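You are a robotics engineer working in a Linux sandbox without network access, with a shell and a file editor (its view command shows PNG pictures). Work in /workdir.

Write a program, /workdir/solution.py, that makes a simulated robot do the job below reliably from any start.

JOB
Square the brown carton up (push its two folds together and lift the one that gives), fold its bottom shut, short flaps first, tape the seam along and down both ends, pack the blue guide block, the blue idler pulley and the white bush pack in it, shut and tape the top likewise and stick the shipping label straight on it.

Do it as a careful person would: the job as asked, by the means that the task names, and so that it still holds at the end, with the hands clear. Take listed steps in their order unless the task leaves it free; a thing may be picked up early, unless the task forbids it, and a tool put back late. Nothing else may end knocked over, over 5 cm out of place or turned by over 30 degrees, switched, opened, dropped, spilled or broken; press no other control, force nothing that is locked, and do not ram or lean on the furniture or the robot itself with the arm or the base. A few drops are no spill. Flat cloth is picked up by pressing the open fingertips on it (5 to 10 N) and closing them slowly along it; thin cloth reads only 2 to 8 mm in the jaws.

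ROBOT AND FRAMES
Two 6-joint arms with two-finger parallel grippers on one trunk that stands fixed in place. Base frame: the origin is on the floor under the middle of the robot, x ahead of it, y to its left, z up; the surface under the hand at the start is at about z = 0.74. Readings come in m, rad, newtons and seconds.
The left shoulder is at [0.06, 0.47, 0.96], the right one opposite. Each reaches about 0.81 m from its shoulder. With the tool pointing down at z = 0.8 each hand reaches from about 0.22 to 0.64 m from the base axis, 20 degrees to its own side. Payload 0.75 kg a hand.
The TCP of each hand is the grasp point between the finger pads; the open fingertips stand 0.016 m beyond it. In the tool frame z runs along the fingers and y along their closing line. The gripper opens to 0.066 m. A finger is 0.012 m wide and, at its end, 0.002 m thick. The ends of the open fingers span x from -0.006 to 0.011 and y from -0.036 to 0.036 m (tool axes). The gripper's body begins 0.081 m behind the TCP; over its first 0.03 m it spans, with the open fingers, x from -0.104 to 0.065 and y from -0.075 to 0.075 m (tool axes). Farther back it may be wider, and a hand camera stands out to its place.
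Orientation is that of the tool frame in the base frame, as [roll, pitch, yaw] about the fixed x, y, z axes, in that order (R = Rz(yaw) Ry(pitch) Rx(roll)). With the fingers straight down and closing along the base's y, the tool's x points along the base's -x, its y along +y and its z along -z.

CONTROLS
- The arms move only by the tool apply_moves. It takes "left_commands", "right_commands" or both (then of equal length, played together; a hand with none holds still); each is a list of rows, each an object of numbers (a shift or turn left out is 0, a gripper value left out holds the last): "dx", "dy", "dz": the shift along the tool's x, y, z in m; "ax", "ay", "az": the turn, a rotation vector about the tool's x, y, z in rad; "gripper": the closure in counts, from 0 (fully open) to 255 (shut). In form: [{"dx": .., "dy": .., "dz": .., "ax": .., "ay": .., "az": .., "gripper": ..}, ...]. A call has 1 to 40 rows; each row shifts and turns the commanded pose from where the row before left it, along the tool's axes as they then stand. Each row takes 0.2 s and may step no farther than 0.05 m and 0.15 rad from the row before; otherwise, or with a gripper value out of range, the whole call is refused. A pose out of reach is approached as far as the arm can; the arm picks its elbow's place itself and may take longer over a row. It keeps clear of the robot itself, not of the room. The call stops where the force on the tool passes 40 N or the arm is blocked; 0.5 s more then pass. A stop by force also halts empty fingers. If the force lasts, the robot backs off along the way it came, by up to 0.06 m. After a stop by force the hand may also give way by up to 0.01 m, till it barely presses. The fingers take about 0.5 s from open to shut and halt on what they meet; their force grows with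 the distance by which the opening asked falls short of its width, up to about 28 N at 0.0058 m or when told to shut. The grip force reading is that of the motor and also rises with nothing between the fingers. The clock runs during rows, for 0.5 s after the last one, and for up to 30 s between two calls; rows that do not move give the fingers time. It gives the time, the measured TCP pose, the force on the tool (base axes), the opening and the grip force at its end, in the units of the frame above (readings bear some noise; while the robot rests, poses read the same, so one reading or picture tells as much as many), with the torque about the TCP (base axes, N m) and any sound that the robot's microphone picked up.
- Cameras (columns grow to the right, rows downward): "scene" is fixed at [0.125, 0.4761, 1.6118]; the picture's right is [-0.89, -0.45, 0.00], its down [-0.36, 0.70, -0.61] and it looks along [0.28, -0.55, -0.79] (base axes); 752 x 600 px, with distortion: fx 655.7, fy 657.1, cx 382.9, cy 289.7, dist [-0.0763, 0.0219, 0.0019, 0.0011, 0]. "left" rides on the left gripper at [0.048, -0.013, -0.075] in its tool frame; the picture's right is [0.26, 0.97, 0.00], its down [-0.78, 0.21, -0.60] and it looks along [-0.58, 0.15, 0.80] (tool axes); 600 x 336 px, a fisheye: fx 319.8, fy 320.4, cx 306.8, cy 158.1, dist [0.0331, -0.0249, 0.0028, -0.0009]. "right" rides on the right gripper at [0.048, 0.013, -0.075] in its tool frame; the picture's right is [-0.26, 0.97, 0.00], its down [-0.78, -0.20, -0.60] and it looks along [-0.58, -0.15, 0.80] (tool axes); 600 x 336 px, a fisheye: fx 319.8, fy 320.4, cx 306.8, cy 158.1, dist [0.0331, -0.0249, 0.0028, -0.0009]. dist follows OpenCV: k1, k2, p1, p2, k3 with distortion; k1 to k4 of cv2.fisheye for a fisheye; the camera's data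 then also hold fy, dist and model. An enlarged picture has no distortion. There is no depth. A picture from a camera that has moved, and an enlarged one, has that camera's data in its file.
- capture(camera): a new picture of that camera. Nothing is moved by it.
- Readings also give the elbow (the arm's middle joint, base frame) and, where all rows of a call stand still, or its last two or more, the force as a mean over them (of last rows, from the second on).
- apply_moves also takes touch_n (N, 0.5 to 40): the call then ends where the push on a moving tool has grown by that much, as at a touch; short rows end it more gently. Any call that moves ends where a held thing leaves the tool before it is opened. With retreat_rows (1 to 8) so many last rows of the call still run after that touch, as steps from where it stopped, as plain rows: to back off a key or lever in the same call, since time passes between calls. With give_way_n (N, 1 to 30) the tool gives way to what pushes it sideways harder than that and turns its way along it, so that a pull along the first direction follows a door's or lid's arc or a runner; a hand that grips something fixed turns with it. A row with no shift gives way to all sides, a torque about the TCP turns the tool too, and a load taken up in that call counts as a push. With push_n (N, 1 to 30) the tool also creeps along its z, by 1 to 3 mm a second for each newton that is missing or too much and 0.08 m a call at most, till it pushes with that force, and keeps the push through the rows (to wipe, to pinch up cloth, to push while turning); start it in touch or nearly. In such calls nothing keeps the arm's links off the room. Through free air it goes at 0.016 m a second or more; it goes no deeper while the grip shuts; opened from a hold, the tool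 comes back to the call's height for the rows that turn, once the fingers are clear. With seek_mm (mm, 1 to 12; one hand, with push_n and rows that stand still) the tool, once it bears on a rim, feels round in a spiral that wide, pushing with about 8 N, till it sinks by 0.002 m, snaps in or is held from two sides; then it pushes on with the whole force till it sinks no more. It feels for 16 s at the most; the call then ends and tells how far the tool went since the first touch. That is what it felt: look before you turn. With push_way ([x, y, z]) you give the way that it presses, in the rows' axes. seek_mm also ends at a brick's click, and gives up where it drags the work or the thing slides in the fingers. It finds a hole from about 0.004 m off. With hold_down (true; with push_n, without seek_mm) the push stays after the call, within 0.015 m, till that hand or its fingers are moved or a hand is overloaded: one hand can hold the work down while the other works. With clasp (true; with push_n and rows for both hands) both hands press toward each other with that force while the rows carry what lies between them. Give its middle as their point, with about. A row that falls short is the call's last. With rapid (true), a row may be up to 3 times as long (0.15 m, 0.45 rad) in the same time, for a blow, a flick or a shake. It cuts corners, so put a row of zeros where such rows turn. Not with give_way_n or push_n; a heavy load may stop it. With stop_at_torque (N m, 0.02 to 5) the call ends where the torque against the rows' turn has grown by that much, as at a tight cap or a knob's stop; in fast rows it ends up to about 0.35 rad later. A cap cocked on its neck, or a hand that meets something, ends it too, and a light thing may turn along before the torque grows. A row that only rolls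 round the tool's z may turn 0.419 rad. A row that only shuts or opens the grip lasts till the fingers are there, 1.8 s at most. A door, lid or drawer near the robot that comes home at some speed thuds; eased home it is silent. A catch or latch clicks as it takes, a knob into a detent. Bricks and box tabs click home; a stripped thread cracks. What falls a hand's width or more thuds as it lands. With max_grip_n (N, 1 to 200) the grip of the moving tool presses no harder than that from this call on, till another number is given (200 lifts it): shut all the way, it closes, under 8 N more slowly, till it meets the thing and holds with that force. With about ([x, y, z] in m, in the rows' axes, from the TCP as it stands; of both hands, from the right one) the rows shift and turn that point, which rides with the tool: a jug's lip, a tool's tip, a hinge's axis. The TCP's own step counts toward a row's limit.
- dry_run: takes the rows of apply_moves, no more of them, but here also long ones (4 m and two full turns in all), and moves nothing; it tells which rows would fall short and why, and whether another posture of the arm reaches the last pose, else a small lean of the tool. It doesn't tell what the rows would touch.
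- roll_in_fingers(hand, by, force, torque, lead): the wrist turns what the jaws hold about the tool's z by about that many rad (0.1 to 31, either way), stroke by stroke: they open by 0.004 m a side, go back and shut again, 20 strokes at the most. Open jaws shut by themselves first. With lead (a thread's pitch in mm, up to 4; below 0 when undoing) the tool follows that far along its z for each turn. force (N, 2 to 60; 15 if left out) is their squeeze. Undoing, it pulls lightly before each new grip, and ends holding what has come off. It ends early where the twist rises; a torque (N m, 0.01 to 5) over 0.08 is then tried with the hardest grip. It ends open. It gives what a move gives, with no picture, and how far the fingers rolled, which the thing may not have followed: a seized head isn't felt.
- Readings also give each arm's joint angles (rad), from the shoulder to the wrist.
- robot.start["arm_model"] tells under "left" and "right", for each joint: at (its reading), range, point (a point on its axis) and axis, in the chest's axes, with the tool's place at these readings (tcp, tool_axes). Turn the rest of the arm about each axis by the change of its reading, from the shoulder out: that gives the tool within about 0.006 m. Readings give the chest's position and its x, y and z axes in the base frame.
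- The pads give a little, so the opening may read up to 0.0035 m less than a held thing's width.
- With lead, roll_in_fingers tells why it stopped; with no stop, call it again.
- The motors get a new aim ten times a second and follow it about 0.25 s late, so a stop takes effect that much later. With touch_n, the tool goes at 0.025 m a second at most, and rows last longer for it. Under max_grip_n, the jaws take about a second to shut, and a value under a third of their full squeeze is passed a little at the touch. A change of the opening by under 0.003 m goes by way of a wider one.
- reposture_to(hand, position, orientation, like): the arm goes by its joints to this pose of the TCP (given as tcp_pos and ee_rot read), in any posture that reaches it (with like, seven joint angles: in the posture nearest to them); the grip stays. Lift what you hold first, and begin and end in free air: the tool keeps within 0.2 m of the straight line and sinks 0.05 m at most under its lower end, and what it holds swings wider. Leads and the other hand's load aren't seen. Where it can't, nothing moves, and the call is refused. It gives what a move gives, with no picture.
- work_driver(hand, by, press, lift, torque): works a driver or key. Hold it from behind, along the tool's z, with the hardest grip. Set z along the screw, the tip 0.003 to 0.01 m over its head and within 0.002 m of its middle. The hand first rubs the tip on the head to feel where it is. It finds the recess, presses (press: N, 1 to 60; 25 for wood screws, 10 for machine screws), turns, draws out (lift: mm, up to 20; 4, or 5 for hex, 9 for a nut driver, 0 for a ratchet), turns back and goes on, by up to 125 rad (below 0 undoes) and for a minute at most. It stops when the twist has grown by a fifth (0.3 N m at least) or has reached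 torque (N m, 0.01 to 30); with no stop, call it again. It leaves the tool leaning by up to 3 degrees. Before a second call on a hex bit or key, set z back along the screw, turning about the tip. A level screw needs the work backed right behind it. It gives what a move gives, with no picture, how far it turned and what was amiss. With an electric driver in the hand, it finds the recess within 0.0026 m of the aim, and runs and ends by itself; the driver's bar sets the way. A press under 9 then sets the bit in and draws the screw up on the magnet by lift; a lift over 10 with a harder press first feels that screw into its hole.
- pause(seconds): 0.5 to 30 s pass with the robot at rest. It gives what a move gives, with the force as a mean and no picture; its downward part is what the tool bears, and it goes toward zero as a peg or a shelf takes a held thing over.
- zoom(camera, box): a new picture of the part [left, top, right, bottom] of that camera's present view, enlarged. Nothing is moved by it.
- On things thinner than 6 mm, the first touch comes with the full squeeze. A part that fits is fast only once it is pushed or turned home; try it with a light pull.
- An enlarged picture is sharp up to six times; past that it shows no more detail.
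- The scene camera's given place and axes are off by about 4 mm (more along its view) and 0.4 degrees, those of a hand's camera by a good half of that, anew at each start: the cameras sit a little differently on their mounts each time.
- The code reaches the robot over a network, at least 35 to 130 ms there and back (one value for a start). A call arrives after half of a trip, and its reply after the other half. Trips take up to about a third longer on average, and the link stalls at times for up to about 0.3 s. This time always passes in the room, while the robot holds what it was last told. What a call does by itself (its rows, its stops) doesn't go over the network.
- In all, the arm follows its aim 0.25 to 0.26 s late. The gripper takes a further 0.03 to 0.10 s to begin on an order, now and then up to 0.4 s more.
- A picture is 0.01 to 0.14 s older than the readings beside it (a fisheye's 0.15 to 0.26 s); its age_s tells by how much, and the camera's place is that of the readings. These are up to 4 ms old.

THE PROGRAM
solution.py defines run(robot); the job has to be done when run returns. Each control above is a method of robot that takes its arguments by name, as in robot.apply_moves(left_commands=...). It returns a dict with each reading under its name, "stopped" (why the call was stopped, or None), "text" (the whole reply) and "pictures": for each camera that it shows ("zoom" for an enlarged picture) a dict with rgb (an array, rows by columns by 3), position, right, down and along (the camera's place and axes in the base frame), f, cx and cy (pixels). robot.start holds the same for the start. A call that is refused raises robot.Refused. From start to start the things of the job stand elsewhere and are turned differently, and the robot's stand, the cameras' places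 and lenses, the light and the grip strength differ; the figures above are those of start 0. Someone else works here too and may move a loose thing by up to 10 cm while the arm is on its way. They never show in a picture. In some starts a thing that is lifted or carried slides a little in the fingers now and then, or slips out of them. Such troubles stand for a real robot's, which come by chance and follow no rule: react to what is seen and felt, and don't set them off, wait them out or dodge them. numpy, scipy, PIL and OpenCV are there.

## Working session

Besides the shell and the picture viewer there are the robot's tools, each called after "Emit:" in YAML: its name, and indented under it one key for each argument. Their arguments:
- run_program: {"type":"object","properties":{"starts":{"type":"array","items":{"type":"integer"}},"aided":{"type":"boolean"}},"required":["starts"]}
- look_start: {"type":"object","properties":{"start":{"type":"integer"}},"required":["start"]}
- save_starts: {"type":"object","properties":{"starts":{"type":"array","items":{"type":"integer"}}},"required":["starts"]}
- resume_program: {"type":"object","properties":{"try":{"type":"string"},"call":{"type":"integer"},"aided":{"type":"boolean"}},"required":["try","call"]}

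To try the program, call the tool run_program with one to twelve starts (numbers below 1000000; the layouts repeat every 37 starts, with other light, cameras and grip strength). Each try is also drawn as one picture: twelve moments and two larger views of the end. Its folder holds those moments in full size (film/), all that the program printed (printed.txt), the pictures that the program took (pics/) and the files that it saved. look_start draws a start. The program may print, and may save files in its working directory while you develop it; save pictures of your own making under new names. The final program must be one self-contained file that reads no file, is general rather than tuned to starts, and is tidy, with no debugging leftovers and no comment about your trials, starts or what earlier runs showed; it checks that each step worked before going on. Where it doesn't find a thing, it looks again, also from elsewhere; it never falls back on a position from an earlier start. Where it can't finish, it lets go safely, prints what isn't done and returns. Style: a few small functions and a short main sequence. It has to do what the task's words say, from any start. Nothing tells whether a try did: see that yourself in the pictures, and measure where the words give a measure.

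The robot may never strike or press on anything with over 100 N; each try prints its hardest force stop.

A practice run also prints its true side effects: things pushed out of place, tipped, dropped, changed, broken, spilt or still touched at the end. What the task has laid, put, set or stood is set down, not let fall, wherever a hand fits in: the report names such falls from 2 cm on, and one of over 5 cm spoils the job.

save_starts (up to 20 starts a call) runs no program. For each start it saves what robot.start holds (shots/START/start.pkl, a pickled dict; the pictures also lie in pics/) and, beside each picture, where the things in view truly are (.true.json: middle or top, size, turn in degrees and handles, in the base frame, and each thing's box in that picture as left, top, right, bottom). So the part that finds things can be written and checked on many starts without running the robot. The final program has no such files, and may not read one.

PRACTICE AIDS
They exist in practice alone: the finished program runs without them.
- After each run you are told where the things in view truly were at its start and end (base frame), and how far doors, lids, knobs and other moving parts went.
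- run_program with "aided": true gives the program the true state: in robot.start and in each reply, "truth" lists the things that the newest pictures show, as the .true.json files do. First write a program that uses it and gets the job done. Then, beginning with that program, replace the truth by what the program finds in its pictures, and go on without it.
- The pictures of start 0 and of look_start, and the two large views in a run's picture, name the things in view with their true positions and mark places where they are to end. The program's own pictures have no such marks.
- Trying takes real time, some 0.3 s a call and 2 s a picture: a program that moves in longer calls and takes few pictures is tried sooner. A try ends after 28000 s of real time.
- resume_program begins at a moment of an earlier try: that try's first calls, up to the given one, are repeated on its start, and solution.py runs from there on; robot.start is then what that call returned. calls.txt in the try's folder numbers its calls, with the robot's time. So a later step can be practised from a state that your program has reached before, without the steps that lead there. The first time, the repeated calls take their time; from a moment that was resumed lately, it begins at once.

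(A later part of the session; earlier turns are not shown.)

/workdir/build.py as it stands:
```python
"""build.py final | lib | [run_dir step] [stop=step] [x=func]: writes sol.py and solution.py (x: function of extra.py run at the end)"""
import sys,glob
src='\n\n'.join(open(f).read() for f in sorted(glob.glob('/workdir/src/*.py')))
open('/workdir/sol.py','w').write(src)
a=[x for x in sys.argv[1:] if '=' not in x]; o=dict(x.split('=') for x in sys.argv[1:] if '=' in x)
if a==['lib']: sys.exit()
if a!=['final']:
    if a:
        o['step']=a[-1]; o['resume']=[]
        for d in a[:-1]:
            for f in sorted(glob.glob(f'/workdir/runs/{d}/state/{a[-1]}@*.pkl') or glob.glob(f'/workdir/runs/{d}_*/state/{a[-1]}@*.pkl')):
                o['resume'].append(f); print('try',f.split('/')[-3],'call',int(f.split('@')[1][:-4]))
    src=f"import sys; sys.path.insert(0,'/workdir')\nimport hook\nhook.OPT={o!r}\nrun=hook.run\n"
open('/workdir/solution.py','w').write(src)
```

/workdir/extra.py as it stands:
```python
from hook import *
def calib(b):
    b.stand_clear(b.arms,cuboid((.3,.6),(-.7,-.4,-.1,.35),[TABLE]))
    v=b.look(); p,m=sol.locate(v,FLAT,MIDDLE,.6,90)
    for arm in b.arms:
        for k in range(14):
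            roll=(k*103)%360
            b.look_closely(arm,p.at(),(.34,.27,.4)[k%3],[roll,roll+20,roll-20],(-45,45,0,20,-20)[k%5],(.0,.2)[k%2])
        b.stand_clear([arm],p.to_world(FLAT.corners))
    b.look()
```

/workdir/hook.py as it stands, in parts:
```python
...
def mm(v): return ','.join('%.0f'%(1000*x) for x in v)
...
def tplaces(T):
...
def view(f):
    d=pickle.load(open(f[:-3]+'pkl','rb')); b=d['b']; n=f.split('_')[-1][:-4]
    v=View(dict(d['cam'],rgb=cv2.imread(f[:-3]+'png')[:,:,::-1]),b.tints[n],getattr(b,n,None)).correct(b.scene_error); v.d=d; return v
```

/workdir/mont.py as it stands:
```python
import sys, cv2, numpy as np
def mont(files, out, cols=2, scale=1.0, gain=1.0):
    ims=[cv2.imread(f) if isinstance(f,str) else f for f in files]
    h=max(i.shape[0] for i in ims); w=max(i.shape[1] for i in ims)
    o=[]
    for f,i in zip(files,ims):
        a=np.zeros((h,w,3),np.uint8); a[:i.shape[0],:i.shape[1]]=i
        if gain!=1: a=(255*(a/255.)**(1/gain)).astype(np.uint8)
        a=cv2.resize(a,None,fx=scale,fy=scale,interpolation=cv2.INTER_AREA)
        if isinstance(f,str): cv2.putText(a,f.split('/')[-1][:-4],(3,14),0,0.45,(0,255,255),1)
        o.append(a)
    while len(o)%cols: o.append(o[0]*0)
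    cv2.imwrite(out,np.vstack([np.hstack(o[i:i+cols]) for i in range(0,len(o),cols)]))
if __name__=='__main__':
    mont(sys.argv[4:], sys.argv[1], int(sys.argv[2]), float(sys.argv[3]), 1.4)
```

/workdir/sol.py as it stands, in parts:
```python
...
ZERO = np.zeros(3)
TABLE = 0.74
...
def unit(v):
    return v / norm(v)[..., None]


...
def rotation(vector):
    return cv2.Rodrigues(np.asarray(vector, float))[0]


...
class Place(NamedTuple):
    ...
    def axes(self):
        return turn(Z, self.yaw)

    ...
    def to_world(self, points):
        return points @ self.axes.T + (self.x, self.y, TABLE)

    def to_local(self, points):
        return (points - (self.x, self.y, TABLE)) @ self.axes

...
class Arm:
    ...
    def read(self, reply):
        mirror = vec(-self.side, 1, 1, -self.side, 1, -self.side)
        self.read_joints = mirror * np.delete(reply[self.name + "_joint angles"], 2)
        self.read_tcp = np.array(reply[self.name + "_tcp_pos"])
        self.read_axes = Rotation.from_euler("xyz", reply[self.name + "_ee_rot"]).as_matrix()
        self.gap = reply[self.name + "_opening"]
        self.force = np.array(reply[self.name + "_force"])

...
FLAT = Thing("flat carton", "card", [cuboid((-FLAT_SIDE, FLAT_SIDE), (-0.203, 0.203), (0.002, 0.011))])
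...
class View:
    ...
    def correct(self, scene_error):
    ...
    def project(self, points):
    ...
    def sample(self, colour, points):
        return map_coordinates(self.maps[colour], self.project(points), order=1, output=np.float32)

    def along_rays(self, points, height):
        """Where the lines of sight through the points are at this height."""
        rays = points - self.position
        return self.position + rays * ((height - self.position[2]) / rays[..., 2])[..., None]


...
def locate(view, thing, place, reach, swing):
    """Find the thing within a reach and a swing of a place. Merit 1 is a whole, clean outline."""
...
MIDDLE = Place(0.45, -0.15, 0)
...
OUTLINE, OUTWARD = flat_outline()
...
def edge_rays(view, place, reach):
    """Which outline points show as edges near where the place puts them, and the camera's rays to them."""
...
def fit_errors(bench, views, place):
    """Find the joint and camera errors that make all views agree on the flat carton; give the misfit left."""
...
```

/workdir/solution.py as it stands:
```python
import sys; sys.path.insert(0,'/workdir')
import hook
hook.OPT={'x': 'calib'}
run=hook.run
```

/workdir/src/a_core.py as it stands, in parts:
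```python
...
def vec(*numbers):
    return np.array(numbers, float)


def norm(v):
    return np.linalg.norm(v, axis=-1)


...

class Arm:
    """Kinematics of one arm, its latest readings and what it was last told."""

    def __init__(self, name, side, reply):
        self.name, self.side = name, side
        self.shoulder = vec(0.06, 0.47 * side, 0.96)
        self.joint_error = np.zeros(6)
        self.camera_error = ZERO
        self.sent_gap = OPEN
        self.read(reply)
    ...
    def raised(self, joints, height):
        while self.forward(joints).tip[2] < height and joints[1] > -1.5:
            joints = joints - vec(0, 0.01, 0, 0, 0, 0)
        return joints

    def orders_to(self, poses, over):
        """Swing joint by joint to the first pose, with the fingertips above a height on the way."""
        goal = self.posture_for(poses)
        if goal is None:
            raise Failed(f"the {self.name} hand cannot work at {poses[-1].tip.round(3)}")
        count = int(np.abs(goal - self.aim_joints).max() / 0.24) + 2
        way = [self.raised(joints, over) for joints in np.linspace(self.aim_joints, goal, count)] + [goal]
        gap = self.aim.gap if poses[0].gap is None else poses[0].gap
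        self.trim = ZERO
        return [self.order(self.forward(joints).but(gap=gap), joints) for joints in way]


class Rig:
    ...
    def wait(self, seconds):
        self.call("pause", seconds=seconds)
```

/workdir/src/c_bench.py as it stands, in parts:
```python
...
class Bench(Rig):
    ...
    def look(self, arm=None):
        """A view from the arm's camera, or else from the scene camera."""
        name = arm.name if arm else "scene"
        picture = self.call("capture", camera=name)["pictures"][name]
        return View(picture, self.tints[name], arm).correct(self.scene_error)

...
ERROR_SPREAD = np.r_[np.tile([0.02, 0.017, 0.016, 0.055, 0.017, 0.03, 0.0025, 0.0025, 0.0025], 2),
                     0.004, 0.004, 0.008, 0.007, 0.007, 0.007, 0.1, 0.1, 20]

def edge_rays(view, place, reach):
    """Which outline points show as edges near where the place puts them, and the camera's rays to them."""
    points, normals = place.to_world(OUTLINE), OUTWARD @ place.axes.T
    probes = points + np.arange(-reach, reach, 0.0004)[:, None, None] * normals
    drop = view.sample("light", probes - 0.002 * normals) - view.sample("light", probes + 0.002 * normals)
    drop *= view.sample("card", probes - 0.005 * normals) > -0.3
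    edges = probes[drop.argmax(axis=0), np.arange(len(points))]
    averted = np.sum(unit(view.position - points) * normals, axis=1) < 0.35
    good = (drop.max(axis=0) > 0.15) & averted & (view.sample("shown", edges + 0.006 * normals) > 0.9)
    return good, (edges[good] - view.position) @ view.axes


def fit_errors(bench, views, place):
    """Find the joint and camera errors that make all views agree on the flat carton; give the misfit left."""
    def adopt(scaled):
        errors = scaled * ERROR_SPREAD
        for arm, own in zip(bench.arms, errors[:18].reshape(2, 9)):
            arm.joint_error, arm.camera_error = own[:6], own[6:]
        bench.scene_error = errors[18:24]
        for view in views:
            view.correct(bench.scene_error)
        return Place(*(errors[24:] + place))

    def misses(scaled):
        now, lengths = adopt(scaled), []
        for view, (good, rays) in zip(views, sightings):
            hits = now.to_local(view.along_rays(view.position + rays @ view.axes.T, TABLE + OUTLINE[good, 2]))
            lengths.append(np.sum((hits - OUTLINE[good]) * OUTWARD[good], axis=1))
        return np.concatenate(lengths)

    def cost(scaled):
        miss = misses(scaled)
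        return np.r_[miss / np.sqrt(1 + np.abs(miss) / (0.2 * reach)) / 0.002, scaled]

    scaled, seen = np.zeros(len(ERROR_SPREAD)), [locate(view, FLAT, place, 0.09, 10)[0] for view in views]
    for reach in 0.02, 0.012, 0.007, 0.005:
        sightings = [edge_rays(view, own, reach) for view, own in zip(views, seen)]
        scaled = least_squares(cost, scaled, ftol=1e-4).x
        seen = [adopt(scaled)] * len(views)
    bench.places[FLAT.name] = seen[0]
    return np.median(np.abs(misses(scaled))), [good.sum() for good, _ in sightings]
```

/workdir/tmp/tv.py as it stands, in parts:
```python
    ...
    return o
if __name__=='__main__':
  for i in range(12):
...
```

Emit:
run_program:
  starts: [0,8,6,7]
  aided: true

```text
start 0: the program ran to its end; ended at 174 s after 62 calls; force stops 0; side effects: none; picture: runs/051_start0/film.png
truly, at the start (base frame, m): brown carton middle [0.42, -0.065, 0.742], turned -90.0 degrees; blue guide block middle [0.428, 0.128, 0.754], turned 54.0 degrees; brown carton inside top [0.375, -0.065, 0.828], turned -90.0 degrees; blue idler pulley middle [0.288, 0.258, 0.753], turned -99.0 degrees; white bush pack middle [0.464, 0.295, 0.755], turned 99.0 degrees; shipping label middle [0.535, 0.17, 0.815], turned -90.0 degrees; brown carton front bottom flap middle [0.326, -0.065, 0.742], turned to 0.0 degrees (shut 90.0, open 0.0); brown carton left bottom flap middle [0.33, -0.03, 0.749], turned to 0.0 degrees (shut 90.0, open 0.0); brown carton back bottom flap middle [0.326, -0.235, 0.752], turned to 0.0 degrees (shut 90.0, open 0.0); label feeder middle [0.561, 0.17, 0.777], turned -90.0 degrees; brown carton left wall middle [0.42, -0.03, 0.749], turned to 2.0 degrees (shut 90.0, open 0.0);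 brown carton back wall middle [0.42, -0.235, 0.752], turned to 178.0 degrees (shut 90.0, open 0.0); brown carton front top flap middle [0.514, -0.065, 0.742], turned to 0.0 degrees (shut 90.0, open 0.0); brown carton left top flap middle [0.51, -0.03, 0.749], turned to 0.0 degrees (shut 90.0, open 0.0); brown carton back top flap middle [0.514, -0.235, 0.752], turned to 0.0 degrees (shut 90.0, open 0.0); red tape gun middle [0.434, -0.486, 0.769], turned 10.0 degrees
truly, at the end (base frame, m): brown carton middle [0.42, -0.065, 0.742], turned -90.0 degrees; blue guide block middle [0.428, 0.128, 0.754], turned 54.0 degrees; brown carton inside top [0.375, -0.065, 0.828], turned -90.0 degrees; blue idler pulley middle [0.288, 0.258, 0.753], turned -99.0 degrees; white bush pack middle [0.464, 0.295, 0.755], turned 99.0 degrees; shipping label middle [0.535, 0.17, 0.815], turned -90.0 degrees; red tape gun middle [0.434, -0.486, 0.769], turned 10.0 degrees; brown carton back bottom flap middle [0.326, -0.235, 0.752], turned to 0.0 degrees (shut 90.0, open 0.0); brown carton back wall middle [0.42, -0.235, 0.752], turned to 178.0 degrees (shut 90.0, open 0.0); brown carton back top flap middle [0.514, -0.235, 0.752], turned to 0.0 degrees (shut 90.0, open 0.0)
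truly, parts that move: brown carton front bottom flap turns from 90 (shut) to 0 (open) degrees: 0 at the start, 0 to 0 on the way, 0 at the end; brown carton left bottom flap turns from 90 (shut) to 0 (open) degrees: 0 at the start, 0 to 0 on the way, 0 at the end; brown carton back bottom flap turns from 90 (shut) to 0 (open) degrees: 0 at the start, 0 to 0 on the way, 0 at the end; brown carton left wall turns from 90 (shut) to 0 (open) degrees: 2 at the start, 2 to 2 on the way, 2 at the end; brown carton back wall turns from 90 (shut) to 0 (open) degrees: 178 at the start, 178 to 178 on the way, 178 at the end; brown carton front top flap turns from 90 (shut) to 0 (open) degrees: 0 at the start, 0 to 0 on the way, 0 at the end; brown carton left top flap turns from 90 (shut) to 0 (open) degrees: 0 at the start, 0 to 0 on the way, 0 at the end; brown carton back top flap turns from 90 (shut) to 0 (open) degrees: 0 at the start, 0 to 0 on the way, 0 at the end
DONE 174s call 62 C 420,-65,827 y0 up0.00

start 8: the program ran to its end; ended at 39 s after 14 calls; force stops 0; side effects: none; picture: runs/051_start8/film.png
truly, at the start (base frame, m): brown carton middle [0.463, -0.121, 0.742], turned -95.0 degrees; blue guide block middle [0.334, 0.073, 0.754], turned -71.0 degrees; brown carton inside top [0.419, -0.117, 0.828], turned -95.0 degrees; blue idler pulley middle [0.316, 0.175, 0.753], turned -105.0 degrees; white bush pack middle [0.403, 0.222, 0.755], turned 66.0 degrees; shipping label middle [0.527, 0.203, 0.815], turned -95.0 degrees; label feeder middle [0.552, 0.201, 0.777], turned -95.0 degrees; brown carton left bottom flap middle [0.377, -0.079, 0.749], turned to 0.0 degrees (shut 90.0, open 0.0); brown carton front bottom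 flap middle [0.37, -0.113, 0.742], turned to 0.0 degrees (shut 90.0, open 0.0); brown carton left wall middle [0.466, -0.086, 0.749], turned to 2.0 degrees (shut 90.0, open 0.0); brown carton back bottom flap middle [0.355, -0.282, 0.752], turned to 0.0 degrees (shut 90.0, open 0.0); brown carton right bottom flap middle [0.356, -0.318, 0.745], turned to -0.0 degrees (shut 90.0, open 0.0); brown carton back wall middle [0.449, -0.29, 0.752], turned to 178.0 degrees (shut 90.0, open 0.0); brown carton left top flap middle [0.556, -0.094, 0.749], turned to 0.0 degrees (shut 90.0, open 0.0); brown carton front top flap middle [0.557, -0.129, 0.742], turned to 0.0 degrees (shut 90.0, open 0.0); brown carton right wall middle [0.446, -0.326, 0.745], turned to 2.0 degrees (shut 90.0, open 0.0)
truly, at the end (base frame, m): blue guide block middle [0.334, 0.073, 0.754], turned -71.0 degrees; brown carton inside top [0.419, -0.117, 0.828], turned -95.0 degrees; blue idler pulley middle [0.316, 0.175, 0.753], turned -105.0 degrees; white bush pack middle [0.403, 0.222, 0.755], turned 66.0 degrees; shipping label middle [0.527, 0.203, 0.815], turned -95.0 degrees; brown carton back wall middle [0.449, -0.29, 0.752], turned to 178.0 degrees (shut 90.0, open 0.0); brown carton back bottom flap middle [0.355, -0.282, 0.752], turned to 0.0 degrees (shut 90.0, open 0.0); brown carton left wall middle [0.466, -0.086, 0.749], turned to 2.0 degrees (shut 90.0, open 0.0); brown carton front bottom flap middle [0.37, -0.113, 0.742], turned to 0.0 degrees (shut 90.0, open 0.0); brown carton left bottom flap middle [0.377, -0.079, 0.749], turned to 0.0 degrees (shut 90.0, open 0.0); brown carton back top flap middle [0.542, -0.298, 0.752], turned to 0.0 degrees (shut 90.0, open 0.0); brown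 carton right wall middle [0.446, -0.326, 0.745], turned to 2.0 degrees (shut 90.0, open 0.0); brown carton left top flap middle [0.556, -0.094, 0.749], turned to 0.0 degrees (shut 90.0, open 0.0); brown carton front top flap middle [0.557, -0.129, 0.742], turned to 0.0 degrees (shut 90.0, open 0.0); brown carton right bottom flap middle [0.356, -0.318, 0.745], turned to -0.0 degrees (shut 90.0, open 0.0)
truly, parts that move: brown carton left bottom flap turns from 90 (shut) to 0 (open) degrees: 0 at the start, 0 to 0 on the way, 0 at the end; brown carton front bottom flap turns from 90 (shut) to 0 (open) degrees: 0 at the start, 0 to 0 on the way, 0 at the end; brown carton left wall turns from 90 (shut) to 0 (open) degrees: 2 at the start, 2 to 2 on the way, 2 at the end; brown carton back bottom flap turns from 90 (shut) to 0 (open) degrees: 0 at the start, 0 to 0 on the way, 0 at the end; brown carton right bottom flap turns from 90 (shut) to 0 (open) degrees: -0 at the start, -0 to -0 on the way, -0 at the end; brown carton back wall turns from 90 (shut) to 0 (open) degrees: 178 at the start, 178 to 178 on the way, 178 at the end; brown carton left top flap turns from 90 (shut) to 0 (open) degrees: 0 at the start, 0 to 0 on the way, 0 at the end; brown carton front top flap turns from 90 (shut) to 0 (open) degrees: 0 at the start, 0 to 0 on the way, 0 at the end
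  ! call 14 look_closely<calib  {'left hand out of reach, approached as far as the arm can': 'row 13 (row 13: the arm is stretched; short by 0.012 m and 0.052 rad)'}
FAILED step 0 call 14 39s: an arm was stopped on its way  lw2 rw2

start 6: the program ran to its end; ended at 157 s after 56 calls; force stops 0; side effects: none; picture: runs/051_start6/film.png
truly, at the start (base frame, m): brown carton middle [0.47, -0.165, 0.742], turned -90.0 degrees; blue guide block middle [0.43, 0.058, 0.754], turned 64.0 degrees; brown carton inside top [0.425, -0.165, 0.828], turned -90.0 degrees; blue idler pulley middle [0.343, 0.202, 0.753], turned 3.0 degrees; white bush pack middle [0.459, 0.184, 0.755], turned -126.0 degrees; shipping label middle [0.585, 0.07, 0.815], turned -90.0 degrees; brown carton left bottom flap middle [0.38, -0.13, 0.749], turned to 0.0 degrees (shut 90.0, open 0.0); brown carton front bottom flap middle [0.376, -0.165, 0.742], turned to 0.0 degrees (shut 90.0, open 0.0); brown carton left wall middle [0.47, -0.13, 0.749], turned to 2.0 degrees (shut 90.0, open 0.0); brown carton back bottom flap middle [0.376, -0.335, 0.752], turned to 0.0 degrees (shut 90.0, open 0.0); label feeder middle [0.611, 0.07, 0.777], turned -90.0 degrees; brown carton right bottom flap middle [0.38, -0.37, 0.745], turned to -0.0 degrees (shut 90.0, open 0.0); brown carton back wall middle [0.47, -0.335, 0.752], turned to 178.0 degrees (shut 90.0, open 0.0); brown carton left top flap middle [0.56, -0.13, 0.749], turned to 0.0 degrees (shut 90.0, open 0.0); brown carton front top flap middle [0.564, -0.165, 0.742], turned to 0.0 degrees (shut 90.0, open 0.0); brown carton right wall middle [0.47, -0.37, 0.745], turned to 2.0 degrees (shut 90.0, open 0.0)
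truly, at the end (base frame, m): blue guide block middle [0.43, 0.058, 0.754], turned 64.0 degrees; brown carton inside top [0.425, -0.165, 0.828], turned -90.0 degrees; blue idler pulley middle [0.343, 0.202, 0.753], turned 3.0 degrees; white bush pack middle [0.459, 0.184, 0.755], turned -126.0 degrees; shipping label middle [0.585, 0.07, 0.815], turned -90.0 degrees; brown carton left wall middle [0.47, -0.13, 0.749], turned to 2.0 degrees (shut 90.0, open 0.0); brown carton front top flap middle [0.564, -0.165, 0.742], turned to 0.0 degrees (shut 90.0, open 0.0); brown carton back wall middle [0.47, -0.335, 0.752], turned to 178.0 degrees (shut 90.0, open 0.0); brown carton left top flap middle [0.56, -0.13, 0.749], turned to 0.0 degrees (shut 90.0, open 0.0); brown carton back top flap middle [0.564, -0.335, 0.752], turned to 0.0 degrees (shut 90.0, open 0.0); brown carton front bottom flap middle [0.376, -0.165, 0.742], turned to 0.0 degrees (shut 90.0, open 0.0); brown carton left bottom flap middle [0.38, -0.13, 0.749], turned to 0.0 degrees (shut 90.0, open 0.0); brown carton right wall middle [0.47, -0.37, 0.745], turned to 2.0 degrees (shut 90.0, open 0.0); brown carton right top flap middle [0.56, -0.37, 0.745], turned to -0.0 degrees (shut 90.0, open 0.0); brown carton back bottom flap middle [0.376, -0.335, 0.752], turned to 0.0 degrees (shut 90.0, open 0.0); brown carton right bottom flap middle [0.38, -0.37, 0.745], turned to -0.0 degrees (shut 90.0, open 0.0)
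truly, parts that move: brown carton left bottom flap turns from 90 (shut) to 0 (open) degrees: 0 at the start, 0 to 0 on the way, 0 at the end; brown carton front bottom flap turns from 90 (shut) to 0 (open) degrees: 0 at the start, 0 to 0 on the way, 0 at the end; brown carton left wall turns from 90 (shut) to 0 (open) degrees: 2 at the start, 2 to 2 on the way, 2 at the end; brown carton back bottom flap turns from 90 (shut) to 0 (open) degrees: 0 at the start, 0 to 0 on the way, 0 at the end; brown carton right bottom flap turns from 90 (shut) to 0 (open) degrees: -0 at the start, -0 to -0 on the way, -0 at the end; brown carton back wall turns from 90 (shut) to 0 (open) degrees: 178 at the start, 178 to 178 on the way, 178 at the end; brown carton left top flap turns from 90 (shut) to 0 (open) degrees: 0 at the start, 0 to 0 on the way, 0 at the end; brown carton front top flap turns from 90 (shut) to 0 (open) degrees: 0 at the start, 0 to 0 on the way, 0 at the end
  ! call 56 look_closely<calib  {'right hand out of reach, approached as far as the arm can': "row 6 (row 6: the arm can't take that pose from this posture; short by 0.007 m and 0.105 rad)"}
FAILED step 0 call 56 157s: an arm was stopped on its way  lw2 rw2

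start 7: the program ran to its end; ended at 47 s after 19 calls; force stops 0; side effects: none; picture: runs/051_start7/film.png
truly, at the start (base frame, m): brown carton middle [0.512, -0.151, 0.742], turned -94.0 degrees; blue guide block middle [0.336, 0.079, 0.754], turned 101.0 degrees; brown carton inside top [0.468, -0.148, 0.828], turned -94.0 degrees; blue idler pulley middle [0.432, 0.199, 0.753], turned 135.0 degrees; white bush pack middle [0.479, 0.063, 0.755], turned 103.0 degrees; shipping label middle [0.585, 0.12, 0.815], turned -90.0 degrees; brown carton front bottom flap middle [0.419, -0.145, 0.742], turned to 0.0 degrees (shut 90.0, open 0.0); brown carton left bottom flap middle [0.425, -0.11, 0.749], turned to 0.0 degrees (shut 90.0, open 0.0); brown carton back bottom flap middle [0.408, -0.314, 0.752], turned to 0.0 degrees (shut 90.0, open 0.0); brown carton left wall middle [0.514, -0.116, 0.749], turned to 2.0 degrees (shut 90.0, open 0.0); brown carton back wall middle [0.501, -0.32, 0.752], turned to 178.0 degrees (shut 90.0, open 0.0); brown carton left top flap middle [0.604, -0.121, 0.749], turned to 0.0 degrees (shut 90.0, open 0.0); brown carton front top flap middle [0.606, -0.157, 0.742], turned to 0.0 degrees (shut 90.0, open 0.0); brown carton back top flap middle [0.595, -0.326, 0.752], turned to 0.0 degrees (shut 90.0, open 0.0); label feeder middle [0.611, 0.12, 0.777], turned -90.0 degrees; red tape gun middle [0.484, -0.536, 0.769], turned 10.0 degrees
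truly, at the end (base frame, m): brown carton middle [0.512, -0.151, 0.742], turned -94.0 degrees; blue guide block middle [0.336, 0.079, 0.754], turned 101.0 degrees; brown carton inside top [0.468, -0.148, 0.828], turned -94.0 degrees; blue idler pulley middle [0.432, 0.199, 0.753], turned 135.0 degrees; white bush pack middle [0.479, 0.063, 0.755], turned 103.0 degrees; shipping label middle [0.585, 0.12, 0.815], turned -90.0 degrees; brown carton back bottom flap middle [0.408, -0.314, 0.752], turned to 0.0 degrees (shut 90.0, open 0.0); brown carton front bottom flap middle [0.419, -0.145, 0.742], turned to 0.0 degrees (shut 90.0, open 0.0); brown carton back wall middle [0.501, -0.32, 0.752], turned to 178.0 degrees (shut 90.0, open 0.0); brown carton left bottom flap middle [0.425, -0.11, 0.749], turned to 0.0 degrees (shut 90.0, open 0.0); brown carton left wall middle [0.514, -0.116, 0.749], turned to 2.0 degrees (shut 90.0, open 0.0); brown carton back top flap middle [0.595, -0.326, 0.752], turned to 0.0 degrees (shut 90.0, open 0.0); brown carton front top flap middle [0.606, -0.157, 0.742], turned to 0.0 degrees (shut 90.0, open 0.0); brown carton left top flap middle [0.604, -0.121, 0.749], turned to 0.0 degrees (shut 90.0, open 0.0); red tape gun middle [0.484, -0.536, 0.769], turned 10.0 degrees
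truly, parts that move: brown carton front bottom flap turns from 90 (shut) to 0 (open) degrees: 0 at the start, 0 to 0 on the way, 0 at the end; brown carton left bottom flap turns from 90 (shut) to 0 (open) degrees: 0 at the start, 0 to 0 on the way, 0 at the end; brown carton back bottom flap turns from 90 (shut) to 0 (open) degrees: 0 at the start, 0 to 0 on the way, 0 at the end; brown carton left wall turns from 90 (shut) to 0 (open) degrees: 2 at the start, 2 to 2 on the way, 2 at the end; brown carton back wall turns from 90 (shut) to 0 (open) degrees: 178 at the start, 178 to 178 on the way, 178 at the end; brown carton left top flap turns from 90 (shut) to 0 (open) degrees: 0 at the start, 0 to 0 on the way, 0 at the end; brown carton front top flap turns from 90 (shut) to 0 (open) degrees: 0 at the start, 0 to 0 on the way, 0 at the end; brown carton back top flap turns from 90 (shut) to 0 (open) degrees: 0 at the start, 0 to 0 on the way, 0 at the end
  ! call 19 look_closely<calib  {'left hand out of reach, approached as far as the arm can': 'row 10 (row 10: the arm is stretched; short by 0.011 m and 0.122 rad)'}
FAILED step 0 call 19 47s: an arm was stopped on its way C 513,-151,827 y-4 up-0.01 lw2
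```

```bash
cd /workdir && cat > tmp/tc.py <<'E'
import sys; sys.path.insert(0,'/workdir')
from hook import *
import glob
for s in (0,6,8,7):
    fs=sorted(glob.glob(f'runs/051_start{s}/my/*.png')); V=[view(f) for f in fs]; b=V[0].d['b']; P=tplaces(V[-1].d['T'])
    print('q5',np.round([v.read_joints[4] for v in V if v.arm],1))
    if s>6: continue
    for v in V:
        if v.arm: v.arm=getattr(b,v.arm.name)
    p=locate(V[0],FLAT,MIDDLE,.6,90)[0]
    for sub in (V,V[:1]+V[1::2],V[0::2]):
        for a in b.arms: a.joint_error=np.zeros(6); a.camera_error=ZERO
        for v in V: v.correct(np.zeros(6))
        r=fit_errors(b,sub,p); print(round(r[0]*1e3,2),np.array(r[1]))
        for a in b.arms: print('  ',(a.joint_error*1e3).round(),(a.camera_error*1e3).round())
        print('  ',(b.scene_error*1e3).round(),np.array(b.places[FLAT.name])-P[FLAT.name])
E
python3 tmp/tc.py; head -30 runs/051_start0/log.txt; python3 mont.py tmp/a.png 4 0.65 $(ls runs/051_start0/my/*t.png | sed -n '1~2p') runs/051_start{8,6}/my/002_scene.png
```

```text
q5 [ 1.4  0.8  1.7  1.7  0.8 -0.9  1.7  1.5 -0.4 -1.6  0.8 -0.7  1.9  1.4 -1.1  1.6  1.7 -0.4  1.8  1.3  1.2 -1.2  1.8  1.7  0.3 -1. ]
0.96 [130  76 111 137 124 107  84 124  96  88  93  92 102 122  69  81 110  93 115  86 110 100  90 104 106 107 107 130]
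   [-13.  -6.   5.   9. -19.  26.] [ 1.  2. -0.]
   [ 23. -22.  18. -91.  11.  -6.] [-7.  0.  2.]
   [-6.  3. 20.  1.  4.  7.] [-0.003 -0.005 -0.322]
0.67 [130  73 137 105 124  88  91 122  81  93  86  99 104 106 130]
   [-19.  -8.  12.   9. -22.  15.] [ 1. -1. -1.]
   [ 31. -28.  31. -93.   9.  -0.] [-6.  2.  3.]
   [-2.  4. 18.  1.  5.  2.] [-0.008 -0.006 -0.059]
0.96 [130 111 124  84  94  93 102  69 110 114 110  89 108 107]
   [-10.  -1.  -6.   8. -20.  30.] [0. 4. 2.]
   [ 13. -20.  15. -91.  13. -11.] [-7. -1.  2.]
   [-5. -0. 20.  1.  2.  8.] [-0.    -0.008 -0.444]
q5 [ 1.6  0.6  1.2  1.5  0.7  0.8  1.7  1.4 -0.5  0.6 -0.8  1.9  1.4 -1.   1.6  1.7 -0.4  1.7  1.3  1.2 -1.2  1.9  1.8  0.3]
1.49 [147  62  96 121  96 104 110  85 141  88 101  85 109  67 101 131  72 124  89 126 114  85  76  93  83]
   [ -4. -13.  22.  36.  15.  36.] [-3. -0. -2.]
   [  2. -43.  13.  53.  -1.  41.] [-12.  -2.   4.]
   [ 1. -0. 20.  1. -1. -8.] [-0.003  0.011  0.472]
1.37 [148  50 122 104  95  88  90  68 132 123 127  91  87]
   [-13. -27.  36.  40.  16.  34.] [-5. -1. -0.]
   [  4. -39.  16.  51.   5.  46.] [-11.   1.  -3.]
   [-1.  1. 18. -0. -4. -5.] [-0.009  0.009  0.356]
0.82 [154  96  94 111 139 100 106 100  75  89 114  75  83]
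   [-7.  2.  1. 30. 14. 43.] [-4.  1. -1.]
   [ -2. -30.  19.  48.  -2.  44.] [-8.  1.  2.]
   [ 1.  3. 15. -2. -1. -2.] [-0.005  0.004  0.083]
q5 [1.5 0.7 1.5 1.6 1.1]
q5 [ 0.4  1.3  1.7  0.8  1.6  1.4 -0.5  0.9]
[1] 4s stand_clear<calib | l 267,643,1050 e 1,-0,-0 f 2,2,2 o66 | r 311,-378,1054 e -3,-0,4 f 4,1,0 o66 || C 420,-65,827 y0 up0.00
[2] pic scene calib<<module>
    see flat carton 417,-157 y0.0 m0.63 ERR -3,-7 y0.0
[3] 11s look_closely<calib | l 309,-118,956 e 0,-1,4 f 0,1,2 o66 || C 420,-65,827 y0 up0.00 lw2
[4] pic left look_closely<calib
[6] 24s look_closely<calib | l 419,-164,1044 e 2,-1,-2 f -1,1,-1 o66 || C 420,-65,827 y0 up0.00 lw2
[7] pic left look_closely<calib
[8] 29s look_closely<calib | l 273,-64,981 e 3,1,-2 f -0,2,1 o66 || C 420,-65,827 y0 up0.00 lw2
[9] pic left look_closely<calib
[10] 33s look_closely<calib | l 384,44,914 e 3,4,0 f -1,1,2 o66 || C 420,-65,827 y0 up0.00 lw2
[11] pic left look_closely<calib
[12] 37s look_closely<calib | l 495,-11,1046 e 1,-1,-4 f 4,-5,1 o66 || C 420,-65,827 y0 up0.00 lw2
[13] pic left look_closely<calib
[14] 42s look_closely<calib | l 356,-177,984 e 1,0,-2 f -4,6,-2 o66 || C 420,-65,827 y0 up0.00 lw2
[15] pic left look_closely<calib
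[17] 52s look_closely<calib | l 318,-27,916 e 2,-0,0 f 1,-0,2 o66 || C 420,-65,827 y0 up0.00 lw2
[18] pic left look_closely<calib
[19] 58s look_closely<calib | l 355,-71,1050 e -1,-3,-8 f 2,-9,1 o66 || C 420,-65,827 y0 up0.00 lw2
[20] pic left look_closely<calib
[21] 62s look_closely<calib | l 413,-34,1011 e 4,1,-1 f 3,-3,-0 o66 || C 420,-65,827 y0 up0.00 lw2
[22] pic left look_closely<calib
[23] 65s look_closely<calib | l 449,-8,961 e 5,-0,2 f -5,2,1 o66 || C 420,-65,827 y0 up0.00 lw2
[24] pic left look_closely<calib
[25] 71s look_closely<calib | l 431,-153,988 e -1,-1,1 f -2,7,0 o66 || C 420,-65,827 y0 up0.00 lw2
[26] pic left look_closely<calib
[27] 75s look_closely<calib | l 289,-91,932 e 2,1,-1 f 0,-1,0 o66 || C 420,-65,827 y0 up0.00 lw2
[28] pic left look_closely<calib
[29] 83s stand_clear<calib | l -10,210,1047 e -0,1,-3 f 1,-0,1 o66 || C 420,-65,827 y0 up0.00
[30] 86s look_closely<calib | r 297,-156,980 e -0,1,3 f -4,-4,-2 o66 || C 420,-65,827 y0 up0.00 lw2
[31] pic right look_closely<calib
```

```bash
cd /workdir && cat > tmp/tc2.py <<'E'
import sys; sys.path.insert(0,'/workdir')
from hook import *
import glob
def free(v,P):
    seen=locate(v,FLAT,P,.09,10)[0]; p0,A0=v.position,v.axes; x=np.zeros(6)
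    def mis(x):
        v.position=p0+x[:3]; v.axes=rotation(x[3:])@A0
        h=P.to_local(v.along_rays(v.position+rays@v.axes.T,TABLE+OUTLINE[g,2])); return np.sum((h-OUTLINE[g])*OUTWARD[g],1)*1e3
    for r in (.02,.008,.005):
        g,rays=edge_rays(v,seen,r); x=least_squares(lambda x:np.r_[mis(x),x[:3]*10,x[3:]],x,loss='soft_l1',f_scale=.5,x_scale=.01).x; m=mis(x); seen=P
    R=np.full(len(g),np.nan); R[g]=m; return x,R
if __name__=='__main__':
  for s in sys.argv[1:]:
    fs=sorted(glob.glob(f'runs/{s}/my/*.png')); V=[view(f) for f in fs]; P=tplaces(V[-1].d['T'])[FLAT.name]; RR=[]; last=0
    for v in V:
        x,R=free(v,P); RR.append(R); q=v.read_joints if v.arm else np.zeros(6)
        print(v.arm.name[0] if v.arm else 's',mm(x[:3]),mm(x[3:]),np.nanmedian(abs(R)).round(2),(q-last).round(1)); last=q
    print(np.nanmedian(RR,0).round(1))
E
python3 tmp/tc2.py 051_start6 2>/dev/null
```

```text
s 4,0,-18 2,-4,1 0.34 [0. 0. 0. 0. 0. 0.]
l 0,68,-12 -228,-45,-0 0.6 [-1.8  1.2  0.8  1.9  1.6  1.5]
l 1,-6,-12 61,-48,-25 0.55 [ 0.7 -0.3 -0.2 -2.  -1.  -4.2]
l 5,2,-11 11,-48,-53 0.52 [ 0.  -0.2  0.3 -0.5  0.6  2. ]
l 5,-4,-1 32,-21,-49 0.2 [ 0.1  0.1 -0.2  0.8  0.3  1.6]
l -6,-10,-6 66,-50,-29 0.21 [ 0.1 -0.1  0.   0.  -0.9  1.8]
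l 3,-2,-7 31,-54,-32 0.24 [-0.3  0.2 -0.3 -0.4  0.2 -4.5]
l 6,1,-4 -0,-41,-52 0.45 [ 0.3 -0.   0.1 -0.2  0.8  1.7]
l 10,-3,4 43,-12,-16 0.55 [-0.6 -0.2  0.4  1.8 -0.3  1.5]
l 12,65,-13 -51,-19,-64 0.26 [ 0.6 -0.1  0.4  0.1 -1.9  0.8]
l 3,-7,0 55,-38,-25 0.36 [-0.3  0.3 -0.6 -0.6  1.2  0.2]
l -0,-3,-4 2,-74,-32 0.27 [ 0.2 -0.1  0.3  1.3 -1.4 -0. ]
r 10,-3,8 37,30,-48 0.52 [ 1.6 -0.5  0.4 -1.9  2.7 -1.9]
r -3,-14,13 28,2,-65 0.32 [-0.8 -0.1  1.   1.4 -0.5 -0. ]
r 45,48,-21 -108,141,19 0.75 [ 1.  -0.2 -0.6  0.6 -2.4  0.7]
r 1,-2,1 65,-4,-58 0.3 [-0.4 -0.1  0.1 -2.4  2.7 -1.8]
r 2,-8,13 49,-1,-54 0.56 [-0.1  0.6 -0.5  0.8  0.1  1.4]
r 18,-8,2 46,81,-45 0.41 [ 0.8 -1.1  1.1  1.1 -2.1  0.1]
r -0,-4,-4 53,10,-43 0.24 [-0.3  0.9 -1.1 -2.6  2.2 -2.2]
r 5,-1,9 52,-3,-63 0.27 [-0.4 -0.5  0.8  1.1 -0.4  1.2]
r 10,-13,1 62,47,-40 0.29 [-0.1  0.1 -0.4  0.6 -0.1  1.6]
r -1,-0,-1 -2,39,2 0.0 [ 1.  -0.3  0.9  0.7 -2.4  0.8]
r 0,-9,4 64,-2,-53 0.52 [-0.5  0.9 -1.4 -2.1  3.1 -3.1]
r 12,-13,-6 58,27,-35 0.22 [-1.  -0.6  0.7  1.8 -0.1  1.5]
r -10,-8,2 59,4,-60 0.59 [ 0.8 -0.1  0.2 -1.  -1.5  2.1]
[-0.3 -0.8 -0.6 -0.5 -0.2 -0.4 -0.2 -0.1 -0.4 -0.4 -0.1 -0.2  0.2  0.2  0.3  0.1 -0.2 -0.   0.3  0.2  0.1 -0.2  0.1  0.1 -0.2 -0.2  0.1 -0.2 -0.2 -0.2  1.   0.7  0.6  1.   1.   0.9  1.   1.   1.   1.   1.   0.6  0.8
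  0.9  1.   0.6  0.2  0.2  0.2  0.2 -0.2  0.2  0.5  0.1  0.2  0.2  0.2  0.2  0.2  0.1  0.2  0.2  0.2 -0.2  0.   0.1 -0.2  0.1  0.1  0.2  0.1  0.1  0.2  0.1  0.1 -0.1 -0.1 -0.2 -0.2  0.  -0.1 -0.5 -0.3 -0.5 -0.5 -0.4
 -0.5 -0.3 -0.4  0.1  0.1  0.3  0.1 -0.   0.2  0.   0.   0.5  0.6  1.   0.8  1.   0.4  0.2  0.6  0.6 -0.   0.1  0.   0.2  0.2  0.3  0.1  0.4  0.5  0.3  0.6  0.6  0.6  0.3  0.6  0.6  0.6  1.2  1.1  1.2  1.3  1.2  1.2
  1.3  1.1 -0.  -0.3 -0.2 -0.1 -0.   0.1 -0.1 -0.1 -0.2 -0.1 -0.  -0.1  0.   0.2 -0.1 -0.1 -0.  -0.1  0.2 -0.2  0.2  0.2  0.2  0.2  0.3  0.2  0.1  0.6  0.5  0.2  0.   0.1  0.2 -0.1  0.1 -0.2 -0.5 -0.6 -0.5]
```

```bash
cd /workdir && cat > tmp/ov.py <<'E'
import sys; sys.path.insert(0,'/workdir')
from hook import *
from mont import mont
import glob
def dots(im,v,pts,col):
    for r,c in v.project(pts).T: cv2.circle(im,(int(round(c)),int(round(r))),1,col,-1)
if __name__=='__main__':
    fs=sorted(glob.glob(f'runs/051_start6/my/*.png')); ims=[]
    for i in (1,9,14,21,17,4):
        v=view(fs[i]); P=tplaces(v.d['T'])[FLAT.name]; im=cv2.imread(fs[i]); p,m=locate(v,FLAT,P,.09,10); print(np.array(p)-P,m)
        dots(im,v,P.to_world(OUTLINE),(0,255,0)); dots(im,v,p.to_world(OUTLINE),(0,0,255)); ims+=[im,cv2.cvtColor((v.maps['card']*127+127).astype('u1'),cv2.COLOR_GRAY2BGR)]
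    mont(ims,'tmp/a.png',4,.7)
E
python3 tmp/ov.py
```

```text
[-0.035 -0.007  1.5  ] 0.654623194461278
[-0.002 -0.04   3.5  ] 0.805325463356211
[0.014 0.009 0.   ] 0.5724693173538293
[ 0.026 -0.033  7.   ] 0.533208341925031
[ 0.039 -0.013  7.   ] 0.5410105041229936
[ 0.005 -0.043  3.   ] 0.6263442691395011
```

View /workdir/tmp/a.png

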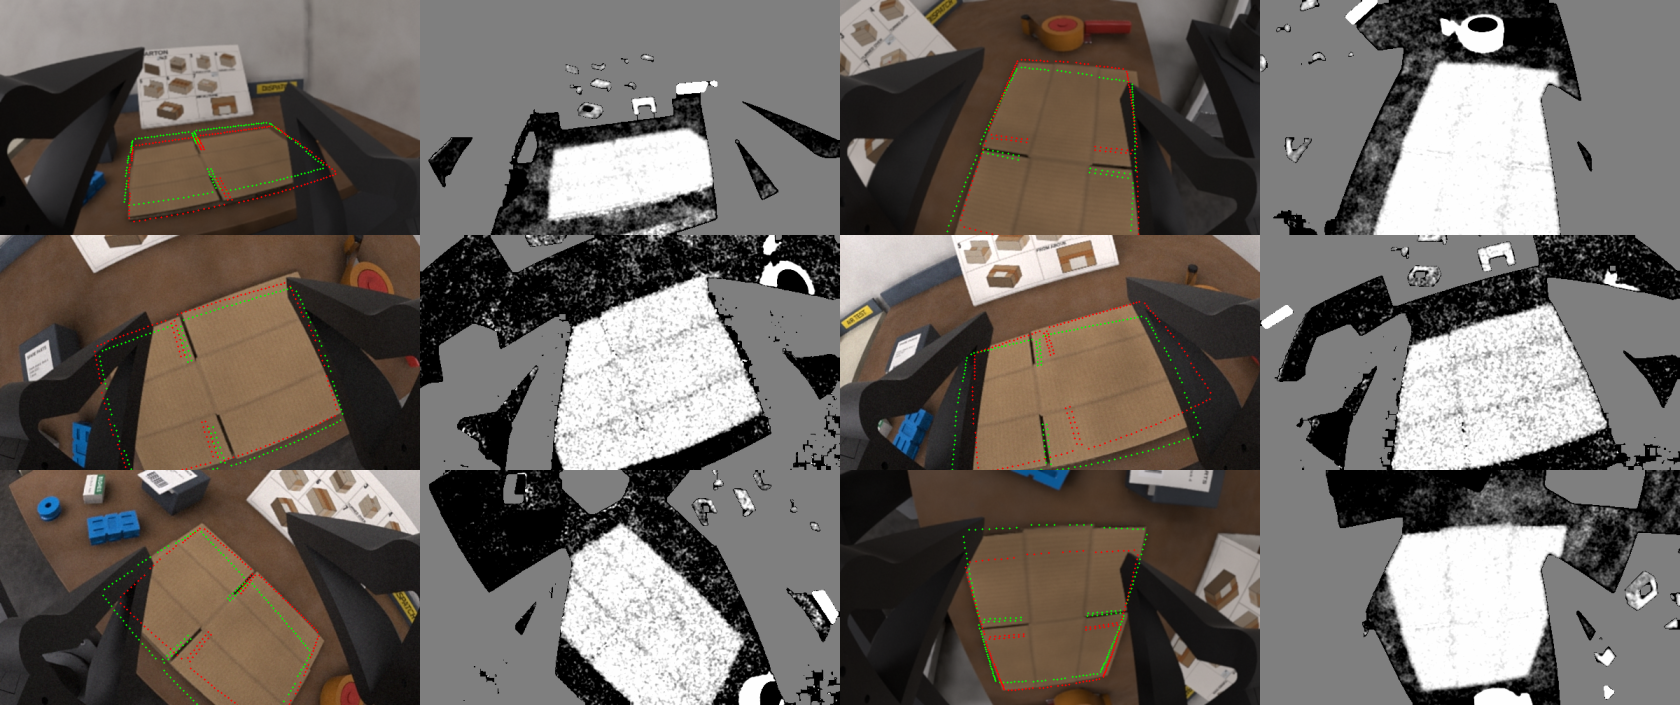

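```bash
cd /workdir && python3 - <<'E'
s=open('src/c_bench.py').read()
a=s.index('def edge_rays'); b=s.index('def fit_errors')
s=s[:a]+'''def edge_rays(view, place, reach):
    """Which outline points show as edges near where the place puts them, and the camera's rays to them."""
    points, normals = place.to_world(OUTLINE), OUTWARD @ place.axes.T
    probes = points + np.linspace(-reach, reach, 60)[:, None, None] * normals

    def beyond(colour, distance):
        return view.sample(colour, probes + distance * normals)

    if reach > 0.015:
        drop = sum(beyond("card", -distance) - beyond("card", distance) for distance in (0.002, 0.005, 0.008)) - 4
    else:
        drop = np.exp(beyond("light", -0.002)) - np.exp(beyond("light", 0.002)) - 0.15
        drop *= (beyond("card", -0.005) > -0.3) & (np.sum(unit(view.position - points) * normals, axis=1) < 0.35)
    edges = probes[drop.argmax(axis=0), np.arange(len(points))]
    good = (drop.max(axis=0) > 0) & (view.sample("shown", edges + 0.006 * normals) > 0.9)
    return good, (edges[good] - view.position) @ view.axes


'''+s[b:]
a=s.index('    scaled, seen =')
s=s[:a]+'''    scaled = np.zeros(len(ERROR_SPREAD))
    for reach in 0.07, 0.03, 0.01, 0.005:
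        seen = adopt(scaled)
        sightings = [edge_rays(view, seen, reach) for view in views]
        scaled = least_squares(cost, scaled, ftol=1e-4).x
    bench.places[FLAT.name] = adopt(scaled)
    return np.median(np.abs(misses(scaled))), [good.sum() for good, _ in sightings]
'''
open('src/c_bench.py','w').write(s)
s=open('tmp/tc.py').read()
s=s.replace("import glob","import glob; sys.path.insert(0,'tmp'); from tc2 import free")
s+='''        if sub is V:
            for v in V:
                x,R=free(v,b.places[FLAT.name]); print(v.arm.name[0] if v.arm else 's',mm(x[:3]),mm(x[3:]),np.nanmedian(abs(R)).round(1),end=' | ')
            print()
'''
open('tmp/tc.py','w').write(s)
s=open('tmp/tc2.py').read().replace("seen=locate(v,FLAT,P,.09,10)[0]","seen=P").replace("(.02,.008,.005)","(.01,.005)")
open('tmp/tc2.py','w').write(s)
E
python3 build.py lib; python3 tmp/tc.py
```

```text
q5 [ 1.4  0.8  1.7  1.7  0.8 -0.9  1.7  1.5 -0.4 -1.6  0.8 -0.7  1.9  1.4 -1.1  1.6  1.7 -0.4  1.8  1.3  1.2 -1.2  1.8  1.7  0.3 -1. ]
0.85 [130  76 111 137 124 106  85 124  95  88  94  92 103 121  69  82 110  92 114  86 110 100  90 104 108 106 107 130]
   [-13.  -6.   6.   9. -20.  27.] [ 1.  2. -1.]
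   [ 23. -24.  19. -91.  11.  -5.] [-7.  1.  2.]
   [-3.  2. 15.  0.  2.  7.] [-0.003 -0.005 -0.397]
s 1,3,-3 -3,-0,-2 0.3 | l -2,-2,2 9,1,-2 0.6 | l 3,1,-1 -3,5,-0 0.3 | l 3,-2,3 4,9,5 0.4 | l -0,1,-1 -2,-1,2 0.3 | l -1,-5,0 12,2,10 0.3 | l 4,1,2 2,12,-2 0.4 | l 1,1,1 -1,5,-3 0.3 | l 52,6,23 -8,123,-15 0.5 | l 7,3,-0 -0,15,-10 0.2 | l 0,1,-1 -4,2,1 0.2 | l 1,-2,2 2,2,-6 0.5 | l -0,-0,4 -3,2,-1 0.4 | r 3,3,1 -2,9,-3 0.3 | r 2,-1,7 -11,-5,-1 0.3 | r 0,6,-2 -18,-1,-2 0.3 | r 2,0,0 0,8,-1 0.3 | r 2,4,0 -8,4,2 0.4 | r 4,7,1 -14,10,0 0.3 | r -2,7,-4 -23,-6,-4 0.3 | r 0,-1,2 2,2,5 0.2 | r 3,3,-6 -2,9,-2 0.4 | r 1,5,1 -17,1,-2 0.4 | r 2,3,2 -8,1,-6 0.4 | r 0,-0,-6 1,7,-4 0.3 | r 1,7,-3 -12,1,-2 0.3 | r 3,-2,3 -0,-3,4 0.3 | s 1,3,-4 -4,-0,-2 0.4 | 
0.64 [130  75 137 104 124  88  91 121  82  93  86  99 105 106 130]
   [-19.  -8.  11.  10. -23.  16.] [ 2. -1. -2.]
   [ 30. -29.  31. -93.   9.   1.] [-6.  3.  2.]
   [ 0.  2. 14. -0.  3.  4.] [-0.008 -0.006 -0.186]
0.84 [130 111 124  85  94  94 102  70 110 114 110  90 109 108]
   [-10.  -2.  -5.   9. -20.  31.] [1. 4. 1.]
   [ 13. -21.  16. -91.  13. -11.] [-6. -1.  2.]
   [-4. -0. 17.  1.  1.  9.] [-0.    -0.008 -0.495]
q5 [ 1.6  0.6  1.2  1.5  0.7  0.8  1.7  1.4 -0.5  0.6 -0.8  1.9  1.4 -1.   1.6  1.7 -0.4  1.7  1.3  1.2 -1.2  1.9  1.8  0.3]
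1.41 [146  67  96 121 113 105 111  85 141  88 101  82 109  68 102 132  77 124  89 126 114  89  76  94  83]
   [ -5. -13.  21.  36.  14.  35.] [-3. -0. -2.]
   [  1. -44.  13.  53.  -1.  40.] [-12.  -2.   4.]
   [ 2. -0. 17.  1. -1. -7.] [-0.002  0.01   0.4  ]
s 1,-2,-2 3,-0,2 0.3 | l -3,1,5 4,8,-5 0.4 | l 3,0,-7 11,-1,-1 0.4 | l -3,3,-6 -10,-9,-2 0.4 | l 1,4,-7 -17,-7,-7 0.4 | l -2,-2,-3 5,-13,-5 0.3 | l -1,2,-3 -6,-4,1 0.3 | l -2,6,-3 -24,-17,-4 0.4 | l 7,1,1 -2,19,1 0.4 | l 3,0,-7 -12,7,-8 0.2 | l 5,0,1 -0,7,-8 0.4 | l -4,1,1 -13,-15,-6 0.3 | r 7,3,1 -3,26,1 0.3 | r 6,-4,-0 9,16,1 0.3 | r 12,5,-5 -15,24,1 0.3 | r 4,-6,1 12,11,-1 0.3 | r 2,1,3 8,3,-2 0.4 | r 12,15,5 -33,27,1 0.4 | r 9,6,-3 -20,22,1 0.4 | r 0,-4,4 8,0,6 0.4 | r 11,2,-7 -1,27,2 0.4 | r 8,9,6 -30,28,2 0.4 | r 1,-4,3 7,3,-5 0.5 | r 10,-7,-10 19,27,1 0.4 | r -1,9,-1 -21,-1,-5 0.5 | 
1.32 [146  51 121 105  94  88 102  71 132 124 127  91  93]
   [-13. -27.  35.  42.  17.  33.] [-4. -2.  0.]
   [  3. -41.  17.  51.   4.  46.] [-10.   1.  -3.]
   [-1.  1. 15. -0. -3. -4.] [-0.008  0.009  0.273]
0.67 [148 102 112 111 140 100 107 100  77  89 114  75  83]
   [-7.  3. -3. 30. 15. 44.] [-4.  2. -1.]
   [ -4. -31.  18.  47.  -2.  43.] [-8.  0.  2.]
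   [ 1.  3. 12. -2.  0. -1.] [-0.004  0.003  0.033]
q5 [1.5 0.7 1.5 1.6 1.1]
q5 [ 0.4  1.3  1.7  0.8  1.6  1.4 -0.5  0.9]
```

```bash
cd /workdir && python3 - <<'E'
s=open('src/a_core.py').read()
s=s.replace('''        count = int(np.abs(goal - self.aim_joints).max() / 0.24) + 2
        way = [self.raised(joints, over) for joints in np.linspace(self.aim_joints, goal, count)] + [goal]
''','''        way = [self.raised(joints, over) for joints in joint_way(self.aim_joints, goal)] + [goal]
''')
s=s.replace('''class Arm:
''','''def joint_way(start, goal):
    """Small steps between two postures; while the wrist passes through straight, it alone moves."""
    stops = [start, goal]
    if start[4] * goal[4] < 0:
        middle = (start + goal) / 2
        stops[1:1] = [vec(*middle[:4], np.copysign(0.35, end[4]), middle[5]) for end in (start, goal)]
    legs = [np.linspace(a, b, int(norm(b - a) / 0.14) + 2)[1:] for a, b in zip(stops, stops[1:])]
    return np.vstack([start, *legs])


class Arm:
''')
open('src/a_core.py','w').write(s)
s=open('src/c_bench.py').read()
s=s.replace('''        name = arm.name if arm else "scene"
''','''        name = arm.name if arm else "scene"
        self.wait(0.6)
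''')
open('src/c_bench.py','w').write(s)
E
python3 build.py x=calib
```

```text
(no output)
```

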